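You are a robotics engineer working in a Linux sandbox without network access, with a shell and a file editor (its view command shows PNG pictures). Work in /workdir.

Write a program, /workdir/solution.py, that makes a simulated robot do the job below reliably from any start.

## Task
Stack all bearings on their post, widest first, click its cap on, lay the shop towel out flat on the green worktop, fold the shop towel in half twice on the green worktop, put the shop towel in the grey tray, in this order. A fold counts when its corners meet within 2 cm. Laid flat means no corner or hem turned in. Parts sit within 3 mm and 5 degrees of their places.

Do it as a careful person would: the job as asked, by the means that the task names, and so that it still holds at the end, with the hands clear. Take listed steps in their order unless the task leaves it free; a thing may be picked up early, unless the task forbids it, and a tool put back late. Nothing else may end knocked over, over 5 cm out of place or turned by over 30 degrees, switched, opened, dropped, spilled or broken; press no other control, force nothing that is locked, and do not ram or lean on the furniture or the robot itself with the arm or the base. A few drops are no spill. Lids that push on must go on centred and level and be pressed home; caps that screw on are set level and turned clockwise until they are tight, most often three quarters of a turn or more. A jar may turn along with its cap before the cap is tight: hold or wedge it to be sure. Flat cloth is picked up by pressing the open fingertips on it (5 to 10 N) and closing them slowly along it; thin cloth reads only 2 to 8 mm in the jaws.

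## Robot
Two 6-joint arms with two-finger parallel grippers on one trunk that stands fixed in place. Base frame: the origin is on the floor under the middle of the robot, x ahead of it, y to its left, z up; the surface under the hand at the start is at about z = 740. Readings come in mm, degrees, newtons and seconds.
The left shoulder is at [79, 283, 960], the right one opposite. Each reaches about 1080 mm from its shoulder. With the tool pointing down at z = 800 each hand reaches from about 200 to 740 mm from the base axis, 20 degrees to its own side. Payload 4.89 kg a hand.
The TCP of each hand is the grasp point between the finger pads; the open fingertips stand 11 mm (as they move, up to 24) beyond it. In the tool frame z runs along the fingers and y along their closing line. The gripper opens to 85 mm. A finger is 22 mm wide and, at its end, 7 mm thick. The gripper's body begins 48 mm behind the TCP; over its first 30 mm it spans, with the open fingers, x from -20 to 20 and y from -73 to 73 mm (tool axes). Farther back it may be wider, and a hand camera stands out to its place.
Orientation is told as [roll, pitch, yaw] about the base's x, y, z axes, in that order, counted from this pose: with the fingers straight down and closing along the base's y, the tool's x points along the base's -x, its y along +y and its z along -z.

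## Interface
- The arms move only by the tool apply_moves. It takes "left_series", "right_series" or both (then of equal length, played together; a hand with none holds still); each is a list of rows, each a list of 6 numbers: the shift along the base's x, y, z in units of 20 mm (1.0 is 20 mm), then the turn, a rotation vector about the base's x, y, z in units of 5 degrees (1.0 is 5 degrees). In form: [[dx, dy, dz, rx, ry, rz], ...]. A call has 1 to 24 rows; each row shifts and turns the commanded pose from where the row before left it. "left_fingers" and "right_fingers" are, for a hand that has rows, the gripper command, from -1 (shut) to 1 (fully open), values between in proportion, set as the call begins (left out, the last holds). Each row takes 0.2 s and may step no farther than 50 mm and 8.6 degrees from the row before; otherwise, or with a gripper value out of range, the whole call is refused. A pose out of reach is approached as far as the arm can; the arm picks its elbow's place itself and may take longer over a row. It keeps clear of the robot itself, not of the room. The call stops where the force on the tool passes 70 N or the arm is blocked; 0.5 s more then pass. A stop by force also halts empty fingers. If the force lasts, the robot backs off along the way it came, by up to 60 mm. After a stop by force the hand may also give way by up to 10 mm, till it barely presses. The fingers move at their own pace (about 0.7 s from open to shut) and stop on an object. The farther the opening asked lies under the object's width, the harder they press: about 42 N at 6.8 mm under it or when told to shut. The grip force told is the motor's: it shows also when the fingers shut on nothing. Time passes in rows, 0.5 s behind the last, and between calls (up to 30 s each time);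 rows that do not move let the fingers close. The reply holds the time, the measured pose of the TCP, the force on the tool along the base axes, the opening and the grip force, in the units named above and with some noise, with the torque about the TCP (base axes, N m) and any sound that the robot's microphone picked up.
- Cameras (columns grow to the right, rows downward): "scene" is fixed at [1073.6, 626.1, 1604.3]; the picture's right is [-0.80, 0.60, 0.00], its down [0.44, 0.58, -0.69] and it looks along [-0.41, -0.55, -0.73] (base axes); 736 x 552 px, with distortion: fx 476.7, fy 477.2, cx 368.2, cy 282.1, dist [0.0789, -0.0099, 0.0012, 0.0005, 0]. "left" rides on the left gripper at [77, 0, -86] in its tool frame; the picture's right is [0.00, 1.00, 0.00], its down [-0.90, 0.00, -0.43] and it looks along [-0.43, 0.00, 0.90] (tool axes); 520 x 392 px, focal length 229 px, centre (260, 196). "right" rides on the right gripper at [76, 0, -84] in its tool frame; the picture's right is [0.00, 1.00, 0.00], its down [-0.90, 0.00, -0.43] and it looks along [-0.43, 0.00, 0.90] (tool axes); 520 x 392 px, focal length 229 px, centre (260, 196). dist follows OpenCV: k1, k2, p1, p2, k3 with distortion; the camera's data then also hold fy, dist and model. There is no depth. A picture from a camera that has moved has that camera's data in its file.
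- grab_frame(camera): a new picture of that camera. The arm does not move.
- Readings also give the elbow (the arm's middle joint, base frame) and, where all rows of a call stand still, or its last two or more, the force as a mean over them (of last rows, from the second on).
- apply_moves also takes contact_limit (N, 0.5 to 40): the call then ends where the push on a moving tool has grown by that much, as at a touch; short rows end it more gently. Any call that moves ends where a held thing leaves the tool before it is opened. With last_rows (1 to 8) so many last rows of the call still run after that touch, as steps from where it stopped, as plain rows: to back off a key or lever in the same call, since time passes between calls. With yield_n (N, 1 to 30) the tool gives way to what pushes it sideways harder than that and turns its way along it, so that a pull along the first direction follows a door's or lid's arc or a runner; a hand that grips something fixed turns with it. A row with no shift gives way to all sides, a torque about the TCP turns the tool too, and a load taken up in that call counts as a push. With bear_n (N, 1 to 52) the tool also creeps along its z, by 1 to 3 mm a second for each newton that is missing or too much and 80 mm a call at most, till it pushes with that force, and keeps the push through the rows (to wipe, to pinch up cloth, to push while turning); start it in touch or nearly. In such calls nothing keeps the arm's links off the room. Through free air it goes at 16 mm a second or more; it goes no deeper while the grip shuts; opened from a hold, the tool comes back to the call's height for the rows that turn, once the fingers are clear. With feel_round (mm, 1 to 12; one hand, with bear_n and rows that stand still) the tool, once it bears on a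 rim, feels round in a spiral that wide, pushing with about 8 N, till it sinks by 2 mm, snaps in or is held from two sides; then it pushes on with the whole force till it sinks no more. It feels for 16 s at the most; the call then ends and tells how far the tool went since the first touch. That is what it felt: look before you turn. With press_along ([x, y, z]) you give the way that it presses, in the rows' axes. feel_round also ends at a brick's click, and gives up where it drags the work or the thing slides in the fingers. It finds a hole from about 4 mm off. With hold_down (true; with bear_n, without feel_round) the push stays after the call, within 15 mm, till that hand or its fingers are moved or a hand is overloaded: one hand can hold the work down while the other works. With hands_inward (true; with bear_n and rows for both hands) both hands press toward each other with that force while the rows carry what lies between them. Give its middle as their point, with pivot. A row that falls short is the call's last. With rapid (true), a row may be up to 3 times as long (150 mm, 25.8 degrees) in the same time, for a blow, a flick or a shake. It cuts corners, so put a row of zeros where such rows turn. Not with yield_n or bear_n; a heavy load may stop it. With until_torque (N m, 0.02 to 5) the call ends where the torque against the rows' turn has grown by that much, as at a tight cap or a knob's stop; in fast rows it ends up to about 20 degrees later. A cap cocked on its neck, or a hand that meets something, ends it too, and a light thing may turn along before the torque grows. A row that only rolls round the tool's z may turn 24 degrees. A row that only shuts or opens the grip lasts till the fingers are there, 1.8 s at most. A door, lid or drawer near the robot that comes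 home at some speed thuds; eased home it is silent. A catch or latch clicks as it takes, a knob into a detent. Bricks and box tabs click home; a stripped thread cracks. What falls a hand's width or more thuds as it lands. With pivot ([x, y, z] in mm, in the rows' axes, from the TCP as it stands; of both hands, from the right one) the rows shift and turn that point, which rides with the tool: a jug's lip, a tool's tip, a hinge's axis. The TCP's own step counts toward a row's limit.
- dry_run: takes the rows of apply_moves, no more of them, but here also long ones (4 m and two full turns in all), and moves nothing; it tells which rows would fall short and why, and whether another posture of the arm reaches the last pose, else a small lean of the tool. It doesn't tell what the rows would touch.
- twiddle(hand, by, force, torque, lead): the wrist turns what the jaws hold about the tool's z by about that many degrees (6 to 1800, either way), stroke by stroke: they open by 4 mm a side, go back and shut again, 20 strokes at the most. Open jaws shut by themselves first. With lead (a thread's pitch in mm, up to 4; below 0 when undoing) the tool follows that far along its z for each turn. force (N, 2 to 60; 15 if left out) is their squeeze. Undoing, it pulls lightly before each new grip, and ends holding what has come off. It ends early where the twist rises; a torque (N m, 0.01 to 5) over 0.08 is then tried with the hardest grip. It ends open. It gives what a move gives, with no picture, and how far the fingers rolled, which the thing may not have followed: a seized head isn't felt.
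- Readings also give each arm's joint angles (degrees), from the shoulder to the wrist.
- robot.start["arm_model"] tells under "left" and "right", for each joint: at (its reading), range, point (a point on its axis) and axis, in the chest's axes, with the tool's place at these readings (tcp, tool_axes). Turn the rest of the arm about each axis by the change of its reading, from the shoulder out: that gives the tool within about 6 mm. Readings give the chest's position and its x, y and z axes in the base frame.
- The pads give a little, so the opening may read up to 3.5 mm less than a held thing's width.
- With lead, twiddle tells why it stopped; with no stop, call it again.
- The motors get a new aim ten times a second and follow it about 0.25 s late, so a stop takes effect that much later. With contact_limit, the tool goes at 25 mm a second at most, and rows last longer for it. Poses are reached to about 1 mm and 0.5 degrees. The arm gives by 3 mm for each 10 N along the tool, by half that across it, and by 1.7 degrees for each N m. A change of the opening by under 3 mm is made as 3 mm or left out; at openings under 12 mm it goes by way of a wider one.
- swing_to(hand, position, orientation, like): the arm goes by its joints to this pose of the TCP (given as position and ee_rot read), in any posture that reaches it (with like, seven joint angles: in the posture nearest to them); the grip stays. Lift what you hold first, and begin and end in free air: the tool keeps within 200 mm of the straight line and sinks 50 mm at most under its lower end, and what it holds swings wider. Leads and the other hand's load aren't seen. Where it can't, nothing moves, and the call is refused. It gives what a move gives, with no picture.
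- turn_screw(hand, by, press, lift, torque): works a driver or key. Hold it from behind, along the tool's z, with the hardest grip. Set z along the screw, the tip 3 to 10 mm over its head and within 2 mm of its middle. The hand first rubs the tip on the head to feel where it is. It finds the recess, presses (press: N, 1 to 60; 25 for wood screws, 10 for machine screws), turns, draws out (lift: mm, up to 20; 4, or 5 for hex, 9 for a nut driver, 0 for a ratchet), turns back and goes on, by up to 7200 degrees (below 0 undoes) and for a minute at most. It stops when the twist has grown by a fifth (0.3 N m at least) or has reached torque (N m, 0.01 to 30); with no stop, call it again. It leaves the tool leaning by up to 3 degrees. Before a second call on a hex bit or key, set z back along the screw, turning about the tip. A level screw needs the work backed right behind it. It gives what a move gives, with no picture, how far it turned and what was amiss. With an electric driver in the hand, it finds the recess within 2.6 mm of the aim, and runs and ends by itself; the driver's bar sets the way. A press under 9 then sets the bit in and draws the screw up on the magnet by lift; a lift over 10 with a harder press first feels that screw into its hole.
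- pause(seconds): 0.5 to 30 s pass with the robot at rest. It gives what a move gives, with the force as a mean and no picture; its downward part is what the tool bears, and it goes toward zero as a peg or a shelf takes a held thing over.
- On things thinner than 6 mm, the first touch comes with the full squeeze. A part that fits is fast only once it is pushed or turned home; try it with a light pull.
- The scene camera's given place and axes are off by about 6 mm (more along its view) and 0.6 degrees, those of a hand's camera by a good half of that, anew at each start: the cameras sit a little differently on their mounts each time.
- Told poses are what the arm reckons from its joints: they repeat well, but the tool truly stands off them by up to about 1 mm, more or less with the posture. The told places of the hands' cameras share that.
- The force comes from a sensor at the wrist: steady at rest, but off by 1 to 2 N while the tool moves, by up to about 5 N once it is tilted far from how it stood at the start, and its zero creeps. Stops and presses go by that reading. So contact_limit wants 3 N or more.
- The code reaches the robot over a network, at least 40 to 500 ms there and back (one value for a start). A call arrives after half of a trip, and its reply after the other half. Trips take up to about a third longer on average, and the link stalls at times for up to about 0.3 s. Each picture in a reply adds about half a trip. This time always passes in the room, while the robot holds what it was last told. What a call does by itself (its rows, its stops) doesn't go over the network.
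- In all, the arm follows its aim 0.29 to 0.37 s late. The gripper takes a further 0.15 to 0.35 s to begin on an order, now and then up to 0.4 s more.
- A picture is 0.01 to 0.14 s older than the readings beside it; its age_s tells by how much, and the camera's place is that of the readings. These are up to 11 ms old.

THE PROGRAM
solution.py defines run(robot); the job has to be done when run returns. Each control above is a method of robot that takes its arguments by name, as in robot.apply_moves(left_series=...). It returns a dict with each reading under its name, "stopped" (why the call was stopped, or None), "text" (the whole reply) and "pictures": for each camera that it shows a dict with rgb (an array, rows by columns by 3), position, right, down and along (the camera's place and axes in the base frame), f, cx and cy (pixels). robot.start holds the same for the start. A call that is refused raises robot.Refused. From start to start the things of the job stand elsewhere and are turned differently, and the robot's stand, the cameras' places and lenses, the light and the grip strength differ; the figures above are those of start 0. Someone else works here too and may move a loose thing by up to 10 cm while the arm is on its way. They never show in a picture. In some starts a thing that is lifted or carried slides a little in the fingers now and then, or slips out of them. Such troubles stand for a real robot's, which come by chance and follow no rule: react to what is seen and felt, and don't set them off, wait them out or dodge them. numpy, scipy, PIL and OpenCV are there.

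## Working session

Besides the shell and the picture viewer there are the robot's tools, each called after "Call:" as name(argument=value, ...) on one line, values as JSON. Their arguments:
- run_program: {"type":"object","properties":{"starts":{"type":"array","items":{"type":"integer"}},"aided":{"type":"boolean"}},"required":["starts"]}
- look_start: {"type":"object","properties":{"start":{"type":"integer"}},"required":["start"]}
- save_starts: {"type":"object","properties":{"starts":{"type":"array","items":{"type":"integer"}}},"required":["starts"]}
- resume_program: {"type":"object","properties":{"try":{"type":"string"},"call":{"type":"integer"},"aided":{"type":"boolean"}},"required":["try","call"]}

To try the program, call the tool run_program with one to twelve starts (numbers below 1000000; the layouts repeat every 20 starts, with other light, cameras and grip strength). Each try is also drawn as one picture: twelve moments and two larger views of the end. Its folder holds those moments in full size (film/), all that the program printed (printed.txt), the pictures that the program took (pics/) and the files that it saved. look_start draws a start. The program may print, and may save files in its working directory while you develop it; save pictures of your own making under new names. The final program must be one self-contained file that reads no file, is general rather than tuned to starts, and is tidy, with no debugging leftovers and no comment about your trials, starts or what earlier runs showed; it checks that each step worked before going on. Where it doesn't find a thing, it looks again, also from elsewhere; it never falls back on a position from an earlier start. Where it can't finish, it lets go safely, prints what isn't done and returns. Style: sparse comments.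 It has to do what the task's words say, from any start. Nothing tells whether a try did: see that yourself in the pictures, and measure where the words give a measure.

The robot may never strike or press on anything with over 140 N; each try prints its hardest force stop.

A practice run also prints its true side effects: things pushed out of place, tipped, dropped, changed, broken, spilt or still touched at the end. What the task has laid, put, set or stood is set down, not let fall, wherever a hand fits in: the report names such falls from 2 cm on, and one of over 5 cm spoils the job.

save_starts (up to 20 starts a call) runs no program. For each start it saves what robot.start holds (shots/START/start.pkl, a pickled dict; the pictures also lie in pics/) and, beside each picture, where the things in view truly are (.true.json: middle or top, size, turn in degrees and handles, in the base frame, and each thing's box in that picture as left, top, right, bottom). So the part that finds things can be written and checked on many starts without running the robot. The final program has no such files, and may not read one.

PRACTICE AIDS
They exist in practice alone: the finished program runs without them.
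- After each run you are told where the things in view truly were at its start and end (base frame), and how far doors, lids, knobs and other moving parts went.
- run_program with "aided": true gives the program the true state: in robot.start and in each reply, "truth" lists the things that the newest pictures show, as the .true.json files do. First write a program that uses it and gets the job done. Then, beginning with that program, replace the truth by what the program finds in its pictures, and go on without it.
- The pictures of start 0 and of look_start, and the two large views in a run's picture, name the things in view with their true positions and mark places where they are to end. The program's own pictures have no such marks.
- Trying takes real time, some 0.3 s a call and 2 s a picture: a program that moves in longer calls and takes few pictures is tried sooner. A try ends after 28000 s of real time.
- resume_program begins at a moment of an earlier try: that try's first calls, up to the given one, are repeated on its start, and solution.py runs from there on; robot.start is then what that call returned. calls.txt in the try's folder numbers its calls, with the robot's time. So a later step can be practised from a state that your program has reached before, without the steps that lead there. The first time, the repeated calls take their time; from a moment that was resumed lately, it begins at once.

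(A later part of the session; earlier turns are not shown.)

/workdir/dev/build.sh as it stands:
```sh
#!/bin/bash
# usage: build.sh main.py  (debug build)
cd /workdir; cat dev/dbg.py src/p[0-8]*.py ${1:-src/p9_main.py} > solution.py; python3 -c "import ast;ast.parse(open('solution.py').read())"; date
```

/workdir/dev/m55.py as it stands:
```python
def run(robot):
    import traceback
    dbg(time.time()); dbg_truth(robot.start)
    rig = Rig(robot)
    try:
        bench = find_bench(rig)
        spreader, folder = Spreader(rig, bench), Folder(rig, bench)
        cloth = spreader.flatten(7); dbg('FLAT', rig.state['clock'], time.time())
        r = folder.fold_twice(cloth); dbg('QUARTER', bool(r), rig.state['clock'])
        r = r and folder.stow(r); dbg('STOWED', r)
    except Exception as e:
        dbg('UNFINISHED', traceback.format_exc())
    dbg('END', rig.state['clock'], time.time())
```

```bash
cd /workdir && cat src/p6_towel.py src/p7_flat.py
```

```text
LAYER = 1.4
HOVER = 150.0
TOUCH = TOP + tip_reach(0)
SQUARE = np.array([(1, 1), (1, -1), (-1, -1), (-1, 1)])
PARK = {"left": pose((430, 470), 1050), "right": pose((430, -520), 1050)}


def hold_at(point, inward, depth=19.0, width=44.0, layers=1, kind=None, worth=0.0):
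    """A pinch at the towel's outline: one finger just outside it, the other pushing cloth against it."""
    return Item(point=point, inward=inward, xy=point + depth * inward, width=width, layers=layers, kind=kind,
                worth=worth, step=(layers - 0.6) * LAYER * (depth < width / 2))


class ClothHands:
    """What the two hands do with cloth."""

    def __init__(self, rig, bench):
        self.rig, self.bench = rig, bench

    @property
    def spot(self):
        """Where the open towel is to lie."""
        return self.bench.place_for(max(425, self.bench.front + 25) + TOWEL / 2, TOWEL / 2 * SQUARE)

    def rise(self, hands=HANDS):
        low = {hand: at_height(p, TOUCH + HOVER) for hand in hands if (p := self.rig.pose(hand))[2] < TOUCH + HOVER - 12}
        if low:
            self.rig.follow({hand: [p] for hand, p in low.items()})

    def go(self, poses, openings=None):
        """Up above the post, then across."""
        if not openings and self.rig.arrived(poses):
            return True
        self.rise(poses)
        return self.rig.travel(poses, openings)

    def glide(self, ends, rows):
        """Moves from pose to pose in a number of rows, starting and ending gently."""
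        starts = {hand: self.rig.pose(hand) for hand in ends}
        return self.rig.follow({h: starts[h] + eased(rows)[:, None] * (p - starts[h]) for h, p in ends.items()})

    def survey(self, layers=1, place=None, views=()):
        """The towel as seen from above, with any views already taken; if it is not all in sight, the worktop is searched."""
        rig, bench = self.rig, self.bench
        x, y = self.spot if place is None else place
        views, z = list(views), bench.floor((x, y)) + 0.6 + LAYER * layers
        for stand in pose((max(x - 70, 380), y), 1090, pitch=8), pose((min(x + 190, 760), y), 1070, pitch=5):
            self.go({"left": PARK["left"], "right": stand}, WIDE_OPEN)
            views.append(rig.look("right"))
        bench.find_tray(views)
        cloth = Cloth(Plan(views, (bench.front - 20, y - 330), (x + 380, y + 330), z))
        if not cloth.whole:
            views += overview(rig)
            half = bench.worktop.sides / 2 + 20
            cloth = Cloth(Plan(views, bench.worktop.centre - half, bench.worktop.centre + half, z))
        dbg_views("survey", views, spot=(x, y), front=bench.front, mount=rig.mount, z=z)
        dbg_towel("survey")
        if not cloth.found:
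            raise Unfinished("the towel is not in sight")
        dbg("survey", _COUNT["survey"], rig.state["clock"], cloth.cover, cloth.fill, np.round(cloth.sides), np.array([c.blunt for c in cloth.frame]), cloth.box.centre, heading(cloth.box.axes[0]), bench.clearance(cloth.edge).min())
        dbg_cloth(cloth)
        return cloth

    def stances(self, hand, hold, later=0.0):
        """Poses for a pinch, the outer finger lower by the cloth's thickness; first the one that suits a later turn."""
        middle = self.rig.neutral_yaw(hand, hold.xy) - later / 2
        yaw = middle + wrap(heading(hold.inward) + 90 - middle, 180)
        lean = np.degrees(hold.step / (hold.width + 7))
        poses = [pose(hold.xy, self.bench.floor(hold.xy) + tip_reach(0), y, roll=lean * (direction(y + 90) @ hold.inward))
                 for y in (yaw, yaw - 180 * np.sign(yaw - middle))]
        return [p for p in poses if abs(p[5] - middle) + abs(later) / 2 < 172 and self.bench.clear(p, hold.width)]

    def arrange(self, holds, later=None, sequel=None):
        """Poses for taking the holds such that the arms can also follow the sequel, or None."""
        options = [self.stances(hand, hold, (later or {}).get(hand, 0.0)) for hand, hold in holds.items()]
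        for choice in itertools.product(*options):
            poses = dict(zip(holds, choice))
            after = sequel(poses) if sequel else dict.fromkeys(poses, ())
            if after and self.rig.reaches({hand: [shifted(p, dz=HOVER), p, *after[hand]] for hand, p in poses.items()}):
                return poses
        return None

    def hover(self, poses, openings):
        return self.go({hand: shifted(p, dz=HOVER) for hand, p in poses.items()}, openings)

    def press_on(self, holds, poses, widths):
        """From above, presses the parted fingertips on the cloth; False if something else is in their way."""
        rig = self.rig
        near = {h: shifted(p, dz=4 + LAYER * holds[h].layers + tip_reach(widths[h]) - tip_reach(0)) for h, p in poses.items()}
        rig.move({hand: shifted(p, dz=22) for hand, p in near.items()}, widths, step=32)
        rig.move(near, step=8, contact_limit=14)
        rig.stay(poses, 6, bear_n=8)
        return all(rig.pose(hand)[2] < p[2] + 22 and rig.opening(hand) < widths[hand] + 5 for hand, p in poses.items())

    def pinch(self, holds, poses, attempts=2):
        """Presses the fingertips on the cloth and shuts them; True if every hand has cloth."""
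        rig, todo = self.rig, dict(poses)
        for attempt in range(attempts):
            if not self.press_on(holds, todo, {hand: holds[hand].width + 8 * attempt for hand in todo}):
                return False
            rig.stay(todo, 3, dict.fromkeys(todo, 0), bear_n=8)
            rig.move({hand: shifted(p, dz=14) for hand, p in todo.items()}, dict.fromkeys(todo, 0), step=8)
            if any(rig.opening(hand) > 4.5 for hand in todo):
                rig.stay(todo, 3, dict.fromkeys(todo, 0))
            todo = {h: shifted(p, *(3 * holds[h].inward)) for h, p in todo.items() if not self.has_cloth(h)}
            if not todo:
                return True
        rig.grip(dict.fromkeys(todo, 50))
        return False

    def pinned(self, hold, stance, opening, step):
        """The stance for another opening: the inner fingertip in its place, the outer one lower than it by a step."""
        lean = np.degrees(step / max(opening + 7, (hold.width + 7) / 2 * (step > 0))) * (direction(stance[5] + 90) @ hold.inward)
        xy = tips(stance)[:2] + (hold.width - max(opening, 3)) / 2 * hold.inward
        return at_height(by_tips(xy, 0, stance[5], roll=lean), stance[2])

    def sweep(self, holds, poses, openings, force, step=None):
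        """Moves the outer fingertips while the inner ones keep the cloth pressed in its place."""
        rig, ways = self.rig, {}
        for hand, hold in holds.items():
            z = rig.pose(hand)[2] + min(0.0, tip_reach(openings[hand]) - tip_reach(rig.opening(hand)))
            ways[hand] = at_height(self.pinned(hold, poses[hand], openings[hand], hold.step if step is None else step), z)
        rig.move(ways, openings, step=2.5, bear_n=force)
        if any(abs(rig.opening(hand) - openings[hand]) > 3 and rig.opening(hand) > 7 for hand in holds):
            rig.stay(holds, 2, openings, bear_n=force)

    def sweep_up(self, holds, poses):
        """A pinch that shifts no layer: the outer fingertip sweeps the edge up to the inner one."""
        rig, width = self.rig, max(hold.width for hold in holds.values())
        if not self.press_on(holds, poses, dict.fromkeys(holds, width)):
            return False
        for opening in (*np.linspace(width, 13, int(width / 8))[1:], 0):
            self.sweep(holds, poses, dict.fromkeys(holds, opening), 8)
        rig.move({hand: shifted(rig.pose(hand), dz=14) for hand in holds}, dict.fromkeys(holds, 0), step=8)
        return all(map(self.has_cloth, holds))

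    def has_cloth(self, hand):
        return 0.95 < self.rig.opening(hand) < 16

    def let_go(self, hands, opening=32):
        """Opens the hands that are shut, and lifts all."""
        shut = [hand for hand in hands if self.rig.opening(hand) < 16]
        if shut:
            self.rig.grip(dict.fromkeys(shut, opening))
        self.rise(hands)

    def stretch(self, extra, step):
        """Draws the hands apart till the cloth is taut."""
        ends = {hand: self.rig.pose(hand) for hand in HANDS}
        apart = extra / 2 * unit((ends["left"] - ends["right"])[:2])
        self.rig.move({hand: shifted(p, *(SIDE[hand] * apart)) for hand, p in ends.items()}, step=step, contact_limit=3.5)

    def stroke_out(self, holds):
        """Parts the fingertips over the corners and pats those down; False if the hands cannot get there."""
        def narrow(poses):
            return {hand: self.pinned(hold, poses[hand], 14, hold.step) for hand, hold in holds.items()}

        rig, poses = self.rig, self.arrange(holds, sequel=lambda poses: {hand: [p] for hand, p in narrow(poses).items()})
        if not poses:
            return False
        starts = narrow(poses)
        if self.hover(starts, dict.fromkeys(holds, 14)) and self.press_on(holds, starts, dict.fromkeys(holds, 14)):
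            for share in (0.2, 0.4, 0.6, 0.8, 1.0):
                self.sweep(holds, poses, {hand: 14 + share * (hold.width - 14) for hand, hold in holds.items()}, 6)
            dbg_views("ironed", [rig.look(hand) for hand in HANDS], mount=rig.mount)
            self.sweep(holds, poses, {hand: hold.width for hand, hold in holds.items()}, 6, step=1.0)
            dbg_corners(rig, "patted")
        rig.move({hand: [shifted(rig.pose(hand), dz=dz) for dz in (8, 40, HOVER)] for hand in holds})
        dbg_corners(rig, "ironed")
        return True

    def iron(self, corners, layers):
        """Flattens corners that stand up or lie turned in: one fingertip pins the cloth, the other strokes out over them."""
        def hold_for(corner):
            pin = max(52, 2 * corner.blunt + 12) + 21
            width = min(80, pin - 9)
            hold = hold_at(corner.tip, unit(corner.end - corner.tip + 10 * corner.inward), pin - width / 2, width, layers)
            hold.step = -2.0
            return hold

        holds = sorted(map(hold_for, corners), key=lambda hold: -hold.xy[1])
        dbg("iron", *[(c.tip, round(c.blunt)) for c in corners])
        if len(holds) == 2 and self.stroke_out(dict(zip(HANDS, holds))):
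            return
        for hold in holds:
            for hand, other in sorted((HANDS, HANDS[::-1]), key=lambda pair: norm(hold.xy - ARM_BASE[pair[0]])):
                self.go({other: PARK[other]})
                if self.stroke_out({hand: hold}):
                    break

    def slide(self, cloth, goal, angle, layers):
        """Presses the towel and slides it to the goal, turning it where there is room; one hand will do once it is small."""
        rig, start = self.rig, cloth.box.centre
        if layers == 4:
            opening, presses = 85, {"right": (np.zeros(2), rig.neutral_yaw("right", goal) + angle / 2)}
        else:
            lever = np.array([0.0, 130.0] if abs(angle) < 45 and cloth.box.sides[1] > 300 else [-np.copysign(140, angle), 25.0])
            opening, presses = 30, {hand: (SIDE[hand] * lever, heading(lever) - 90 - 90 * SIDE[hand]) for hand in HANDS}
        low = TOP + tip_reach(opening) + layers * LAYER - 1.5
        outline = (cloth.edge[::15] - start).T

        def stages(via):
            legs = ((start, 0), (via, 0), (via, angle), (goal, angle))
            return [(start, 0.0)] + [(a + t * (b - a), u + t * (v - u)) for (a, u), (b, v) in zip(legs, legs[1:])
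                                     for t in eased(2 + int(norm(b - a) / 22 + abs(v - u) / 7))]

        def ways_by(via):
            return {hand: [pose(middle + turned(lever, a - angle), low, yaw + a - angle) for middle, a in stages(via)]
                    for hand, (lever, yaw) in presses.items()}

        def bother(via):
            room = [self.bench.clearance(middle + turned(outline[..., None], a)).min() for middle, a in stages(via)]
            stretch = max(norm(p[:2] - ARM_BASE[hand]) for hand, way in ways_by(via).items() for p in way)
            return np.maximum(0, 14 - np.array(room)).sum() + 0.05 * (norm(via - start) + norm(goal - via)) + 10 * max(0, stretch - REACH)

        vias = [goal] + [start + shift for shift in itertools.product(range(-90, 271, 30), range(-150, 121, 15))]
        for via in sorted(vias, key=bother)[:10] + [goal]:
            ways = ways_by(via)
            if rig.reaches({hand: [shifted(way[0], dz=HOVER), *way[::3], way[-1]] for hand, way in ways.items()}):
                dbg("slide", start, via, goal, angle, bother(via))
                if not self.hover({hand: way[0] for hand, way in ways.items()}, dict.fromkeys(ways, opening)):
                    return False
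                if rig.move({hand: [shifted(way[0], dz=dz) for dz in (40, 10, 0)] for hand, way in ways.items()}, step=24):
                    rig.stay(ways, 4, bear_n=4)
                    rig.follow({hand: [at_height(p, rig.pose(hand)[2]) for p in way] for hand, way in ways.items()}, bear_n=4)
                rig.move({hand: [shifted(rig.pose(hand), dz=dz) for dz in (20, HOVER)] for hand in ways})
                return True
        return False


def is_open(cloth):
    return cloth.cover > 0.9 and min(cloth.sides) > 0.92 * TOWEL and max(cloth.sides) < 1.05 * TOWEL


def is_flat(cloth, slack=0.0):
    """Whether no corner or hem is turned in; the slack, up to 1, allows for lasting creases."""
    return (is_open(cloth) and cloth.cover > 0.95 - 0.01 * slack and min(cloth.sides) > TOWEL - 18 - 10 * slack
            and all(corner.blunt < 11.5 + 1.5 * slack for corner in cloth.frame) and cloth.margin() > 40.5 - 3 * slack)


class Spreader(ClothHands):
    """Lays the towel out flat: takes it by two points, stretches it in the air and draws it out, till it is."""

    def __init__(self, rig, bench):
        super().__init__(rig, bench)
        self.chance = np.random.default_rng(1)
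        self.placed, self.released = [], []
        self.spreads = 0

    def holds(self, cloth):
        """Places to take the towel by: its corners, as far as they are known, and points of its outline."""
        corners = [hold_at(c.tip, c.inward, kind=c.kind, worth=min(c.quality, 0.7) / 0.7)
                   for c in cloth.corners if c.quality > 0.36]
        if is_open(cloth):
            sure = [any(norm(hold.point - c.tip) < 20 for hold in corners) for c in cloth.frame]
            return [hold_at(c.end, c.inward, kind=k % 2, worth=max(0.0, 0.7 - c.blunt / 35) + 0.3 * sure[k])
                    for k, c in enumerate(cloth.frame)], []
        for place, kind in self.placed:
            near = cloth.edge[np.linalg.norm(cloth.edge - place, axis=1) < 45]
            if len(near) and all(norm(c.point - place) > 60 for c in corners):
                point = min(near[::3], key=lambda p: cloth.around(p)[1])
                corners.append(hold_at(point, cloth.around(point)[0], 22, 50, kind=kind, worth=0.6))
        others = []
        for point in cloth.edge[::20]:
            inward, share = cloth.around(point)
            if share < 0.53 and all(norm(c.point - point) > 70 for c in corners):
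                others.append(hold_at(point, inward, 22, 54, worth=0.5 - share))
        return corners, others

    def pairs(self, cloth):
        """Holds for the left and the right hand, and whether they turn the towel over; the most promising first."""
        corners, others = self.holds(cloth)
        rated, luck = [], 0.5 if is_open(cloth) else self.chance.normal(0, min(0.05 + 0.12 * self.spreads, 0.9))
        for a, b in itertools.combinations(corners + others, 2):
            chord, hem = b.xy - a.xy, a.kind is not None and b.kind is not None
            if norm(chord) < 150 or hem and (a.kind == b.kind or norm(chord) > TOWEL + 10):
                continue
            rating = a.worth + b.worth + min(norm(chord), 330) / 400
            rating -= 1.2 * (sum(any(norm(hold.xy - place) < 60 for place in self.released) for hold in (a, b)) == 2)
            if a.kind is not None:
                rating += 2.0 if hem else 0.8 * min(abs(unit(chord) @ perp(unit(cloth.centre - a.xy))), 0.55) / 0.55
            for left, right in ((a, b), (b, a)):
                across = unit(left.xy - right.xy)
                flips = (cloth.centre - left.xy) @ perp(across) < 0
                if across[1] > -0.35:
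                    bonus = 0.25 * across[1] + flips * (0.7 * hem + luck) + self.chance.normal(0, 0.05)
                    rated.append((rating + bonus, {"left": left, "right": right}, flips))
        return [entry[1:] for entry in sorted(rated, key=lambda r: -r[0])]

    @staticmethod
    def turns(holds, flips):
        """How far each wrist turns between taking the towel and laying it out."""
        chord = holds["left"].xy - holds["right"].xy
        slants = {hand: wrap(heading(hold.inward) - heading(chord) + 90) for hand, hold in holds.items()}
        return {hand: wrap(90 - heading(chord)) - 2 * angle * (flips and abs(angle) < 70) for hand, angle in slants.items()}

    def abreast(self, centre, z, span, angle, yaws):
        """Poses of the hands at the ends of a chord that points from the right hand to the left."""
        poses = {}
        for hand, yaw in yaws.items():
            xy = centre + SIDE[hand] * span / 2 * direction(angle)
            middle = self.rig.neutral_yaw(hand, xy)
            poses[hand] = pose(xy, z, np.clip(yaw, middle - 168, middle + 168))
        return poses

    def lifting(self, poses, turns):
        """The way from a pinch up to where the towel hangs free, across the place for it."""
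        chord = (poses["left"] - poses["right"])[:2]
        start, angle, span = (poses["left"] + poses["right"])[:2] / 2, heading(chord), norm(chord)
        aloft, slack = self.spot - (150, 0), max(min(span, 300), 0.8 * span)
        path = [self.abreast(start + t * (aloft - start), TOUCH + 14 + min(1.0, 0.25 + t) * (TOWEL + 6),
                             span + t * (slack - span), angle + t * wrap(90 - angle),
                             {hand: poses[hand][5] + t * turns[hand] for hand in HANDS}) for t in np.r_[0, eased(10)]]
        return {hand: [p[hand] for p in path] for hand in HANDS}

    def laying(self, span, yaws):
        """The way that draws the hanging towel out, away from the robot; it is shallow where the hem lands."""
        end = self.spot + (TOWEL / 2 - 24, 0)
        path = [self.abreast(end - ((1 - t) * (TOWEL + 60), 0),
                             TOUCH + np.interp(t, (0, 0.03, 0.27, 0.98), (TOWEL + 20, TOWEL + 2, TOWEL - 52, 14)),
                             min(span, np.interp(t, (0.45, 0.8), (span, TOWEL + 10))), 90, yaws) for t in np.r_[0, eased(22)]]
        return {hand: [p[hand] for p in path] for hand in yaws}

    def choose(self, cloth):
        """Holds, poses and wrist turns for spreading; one hand alone if the towel is folded or too far for the other."""
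        folded = cloth.cover < 0.62 and cloth.fill > 0.87 and self.chance.random() < 0.8
        for holds, flips in [] if folded else self.pairs(cloth)[:16]:
            turns = self.turns(holds, flips)

            def sequel(poses):
                up = self.lifting(poses, turns)
                down = self.laying(350, {hand: poses[hand][5] + turns[hand] for hand in HANDS})
                return {hand: [up[hand][5], up[hand][-1], down[hand][0], down[hand][-1]] for hand in HANDS}

            poses = self.arrange(holds, turns, sequel)
            if poses:
                dbg("spread", [(h.xy.round(), h.kind, round(float(h.worth), 2)) for h in holds.values()], np.round(list(turns.values())), flips)
                return holds, poses, turns
        top_layer = [hold_at(c.end, c.inward, 75, 64, 3) for c in cloth.frame]
        by_outline = sorted(itertools.chain(*self.holds(cloth)), key=lambda hold: -hold.worth)[:8]
        for hold, hand in itertools.product(top_layer + by_outline if folded else by_outline + top_layer, HANDS[::-1]):
            poses = self.arrange({hand: hold})
            if poses:
                dbg("spread alone", hand, hold.xy.round(), folded)
                return {hand: hold}, poses, {hand: -poses[hand][5]}
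        raise Unfinished("the towel is out of reach")

    def spread(self, cloth):
        rig = self.rig
        holds, poses, turns = self.choose(cloth)
        self.placed, self.released = [], []
        self.spreads += 1
        if not self.hover(poses, {hand: hold.width for hand, hold in holds.items()}):
            return
        self.pinch(holds, poses, 3)
        if any(map(self.has_cloth, holds)):
            if len(holds) == 2:
                rig.follow(self.lifting(poses, turns))
            else:
                self.glide({hand: shifted(p, dz=TOWEL + 20) for hand, p in poses.items()}, 10)
        if len(holds) == 2 and all(map(self.has_cloth, holds)):
            self.stretch(1.4 * TOWEL - norm((rig.pose("left") - rig.pose("right"))[:2]), 6)
        holding = [hand for hand in holds if self.has_cloth(hand)]
        span = norm((rig.pose("left") - rig.pose("right"))[:2]) - 8 if len(holding) == 2 else 0.0
        dbg("   taut", span, holding)
        if len(holding) == 1:
            self.go({hand: PARK[hand] for hand in HANDS if hand not in holding}, None)
        if holding:
            path = self.laying(span, {hand: poses[hand][5] + turns[hand] for hand in holding})
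            self.glide({hand: way[0] for hand, way in path.items()}, 7)
            rig.follow({hand: way[:1] * 2 + way for hand, way in path.items()})
            self.released = [rig.pose(hand)[:2] for hand in holding]
            known = [hand for hand in holding if holds[hand].kind is not None and self.has_cloth(hand)]
            self.placed = [(rig.pose(hand)[:2] + (12, 12 * SIDE[hand]), holds[hand].kind) for hand in known if len(known) == 1]
        self.let_go(holds)

    def in_place(self, cloth):
        room = self.bench.clearance(self.spot + 1.96 * (cloth.edge - cloth.box.centre) / 2).min()
        return (self.bench.clearance(cloth.edge).min() > min(room - 6, 0) and abs(heading(cloth.box.axes[0])) < 6
                and abs(cloth.box.centre[0] - self.spot[0]) < 25 and abs(cloth.box.centre[1] - self.spot[1]) < 30)

    def is_rough(self, cloth, corner):
        just_held = any(norm(corner.tip - place) < 90 for place in self.released)
        return just_held or corner.blunt > 9 or cloth.pattern(corner.tip, *corner.hems)[0] < 0.75

    def flatten(self, tries):
        """Gives the towel as it lies flat, with the corners by which it was drawn out on its far side."""
        for _ in range(tries):
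            cloth, slack = self.survey(), np.clip(self.spreads / 4 - 1, 0, 1)
            if self.released and is_open(cloth) and max(corner.blunt for corner in cloth.frame) < 50:
                if not self.in_place(cloth):
                    self.slide(cloth, self.spot, -heading(cloth.box.axes[0]), 1)
                    cloth = self.survey()
                if is_open(cloth):
                    self.go(PARK)
                    for pair in cloth.frame[2:], cloth.frame[:2]:
                        self.iron([corner for corner in pair if self.is_rough(cloth, corner) and corner.blunt < 60], 1)
                    cloth = self.survey()
                dbg("   flat?", is_flat(cloth, slack), self.in_place(cloth), is_open(cloth) and cloth.margin())
                if is_flat(cloth, slack) and self.in_place(cloth):
                    return cloth
            self.spread(cloth)
        raise Unfinished("the towel does not lie flat")
```

```bash
cd /workdir && cat dev/dbg.py && cat src/p9_main.py
```

```text
import builtins, pickle, time
import numpy as _np
_np.set_printoptions(precision=1, suppress=True, linewidth=220)
TRUTH = {}
def dbg(*a):
    with open("log.txt", "a") as f: builtins.print(*[round(float(x), 2) if isinstance(x, (float, _np.floating)) else x for x in a], file=f)
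def dbg_if(c, *a):
    if c: dbg(*a)
def dbg_truth(r):
    t = r.get('truth') or []
    if isinstance(t, dict): t = t['things']
    for x in t: TRUTH[x['name']] = x
def dbg_towel(tag=''):
    t = TRUTH.get('shop towel')
    if t: dbg('   TRUE', tag, [[int(v) for v in c] for c in t['own_corners']], t['lies_open'], t['top_z'])
def dbg_move(rig, rows, fingers, options):
    s = rig.state
    dbg('      mv', s['clock'], len(next(iter(rows.values()))), {k[0]: round(float(v)) for k, v in (fingers or {}).items()} or '', {k: v for k, v in options.items() if k != 'rapid'} or '',
        *[f"|{h[0]} {rig.pose(h)} F{rig.force(h)} o{s[h+'_opening']}/{s[h+'_finger_force']:.0f}" for h in rows], (s['stopped'] or '')[:110], *[f'{k}={v}' for k, v in s.items() if 'sound' in k or 'heard' in k])
_COUNT = {}
def dbg_save(tag, obj):
    _COUNT[tag] = _COUNT.get(tag, -1) + 1
    with open(f'{tag}_{_COUNT[tag]:02d}.pkl', 'wb') as f: pickle.dump((obj, dict(TRUTH)), f)
def dbg_views(tag, views, **extra):
    dbg_save(tag, dict(views=[(v.picture, v.tool, v.opening) for v in views], **extra))
def dbg_image(tag, rgb):
    import cv2
    _COUNT['i' + tag] = _COUNT.get('i' + tag, -1) + 1
    cv2.imwrite(f"{tag}_{_COUNT['i'+tag]:02d}.jpg", _np.clip(rgb, 0, 255).astype('uint8')[..., ::-1])
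def draw_cloth(c, marks=(), truth=None):
    import cv2
    v = _np.clip(c.plan.rgb, 0, 255).astype('uint8').copy()
    P = lambda p: tuple(int(round(x)) for x in c.plan.cell(p[:2])[::-1])
    if c.found:
        cv2.polylines(v, [_np.array([P(p) for p in c.edge])], True, (255, 255, 255), 1)
        for k in c.corners:
            cv2.putText(v, f'{k.quality:.2f}/{k.kind}', P(k.tip + (-6, -30)), 0, 0.7, (255, 255, 0) if k.quality > 0.45 else (0, 0, 0), 2)
        cv2.putText(v, f'{c.cover:.2f} {c.box.sides[0]:.0f}x{c.box.sides[1]:.0f}', (5, v.shape[0] - 10), 0, 0.8, (255, 255, 0), 2)
    t = truth or TRUTH.get('shop towel')
    if t:
        for i, p in enumerate(t['own_corners']): cv2.circle(v, P(p), 7, (0, 255, 255) if i % 2 else (255, 0, 255), 2)
    for p in marks: cv2.circle(v, P(p), 6, (0, 0, 255), -1)
    return v
def dbg_cloth(c, marks=()):
    dbg_image('cloth', draw_cloth(c, marks))
def dbg_peek(rig, tag):
    if 'truth' in rig.robot.start:
        dbg_truth(rig.robot.grab_frame(camera='scene')); dbg_towel(tag)
def dbg_corners(rig, tag):
    if 'truth' in rig.robot.start:
        for cam in ('right', 'left', 'scene'):
            r = rig.robot.grab_frame(camera=cam); dbg_truth(r)
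            t = r.get('truth') or []
            if any(x['name'] == 'shop towel' for x in (t['things'] if isinstance(t, dict) else t)): break
        dbg_towel(tag)
        return _np.array(TRUTH['shop towel']['own_corners'])[:, :2]
def dbg_gaps(tag):
    t = TRUTH.get('shop towel')
    if t:
        C = _np.array(t["own_corners"])
        dbg('GAPS', tag, _np.sort([_np.linalg.norm(C[i] - C[j]) for i in range(4) for j in range(i)]).round(), t['lies_open'])
def dbg_fit(tag, f, *a):
    t = TRUTH.get(f.part.name if f.part.name != 'cap' else 'keeper cap')
    c = (f.top + f.foot) / 2
    dbg('   FIT', tag, f.part.name[:5], 'n%02d' % _COUNT.get('look', -1), c, 'tilt', round(slant(f.normal)), 'score', getattr(f, 'score', 0.0), *(('err', c - t['centre'], 'ttilt', t.get('tilt')) if t else ()), *a)


def stack_and_cap(rig):
    job = StackJob(rig, find_bench(rig))
    for part in BEARINGS:
        job.stack(part)
    job.cap()
    job.rise()


def put_towel_away(rig):
    """Lays the towel out, folds it twice and stows it; begins anew if a step does not come out right."""
    bench = find_bench(rig)
    spreader, folder = Spreader(rig, bench), Folder(rig, bench)
    for _ in range(6):
        half = folder.halve(spreader.flatten(14), 1)
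        quarter = half and folder.halve(half[0], 2)
        if quarter and folder.stow(*quarter):
            return
        spreader.spread(spreader.survey())
    raise Unfinished("the towel is not folded in the tray")


def run(robot):
    rig = Rig(robot)
    try:
        stack_and_cap(rig)
        put_towel_away(rig)
    except (Unfinished, robot.Refused) as reason:
        print("Not done:", reason)
```

```bash
cd /workdir && dev/build.sh dev/m55.py && cp -r src dev/src_ctx14a
```

```text
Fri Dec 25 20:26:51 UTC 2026
```

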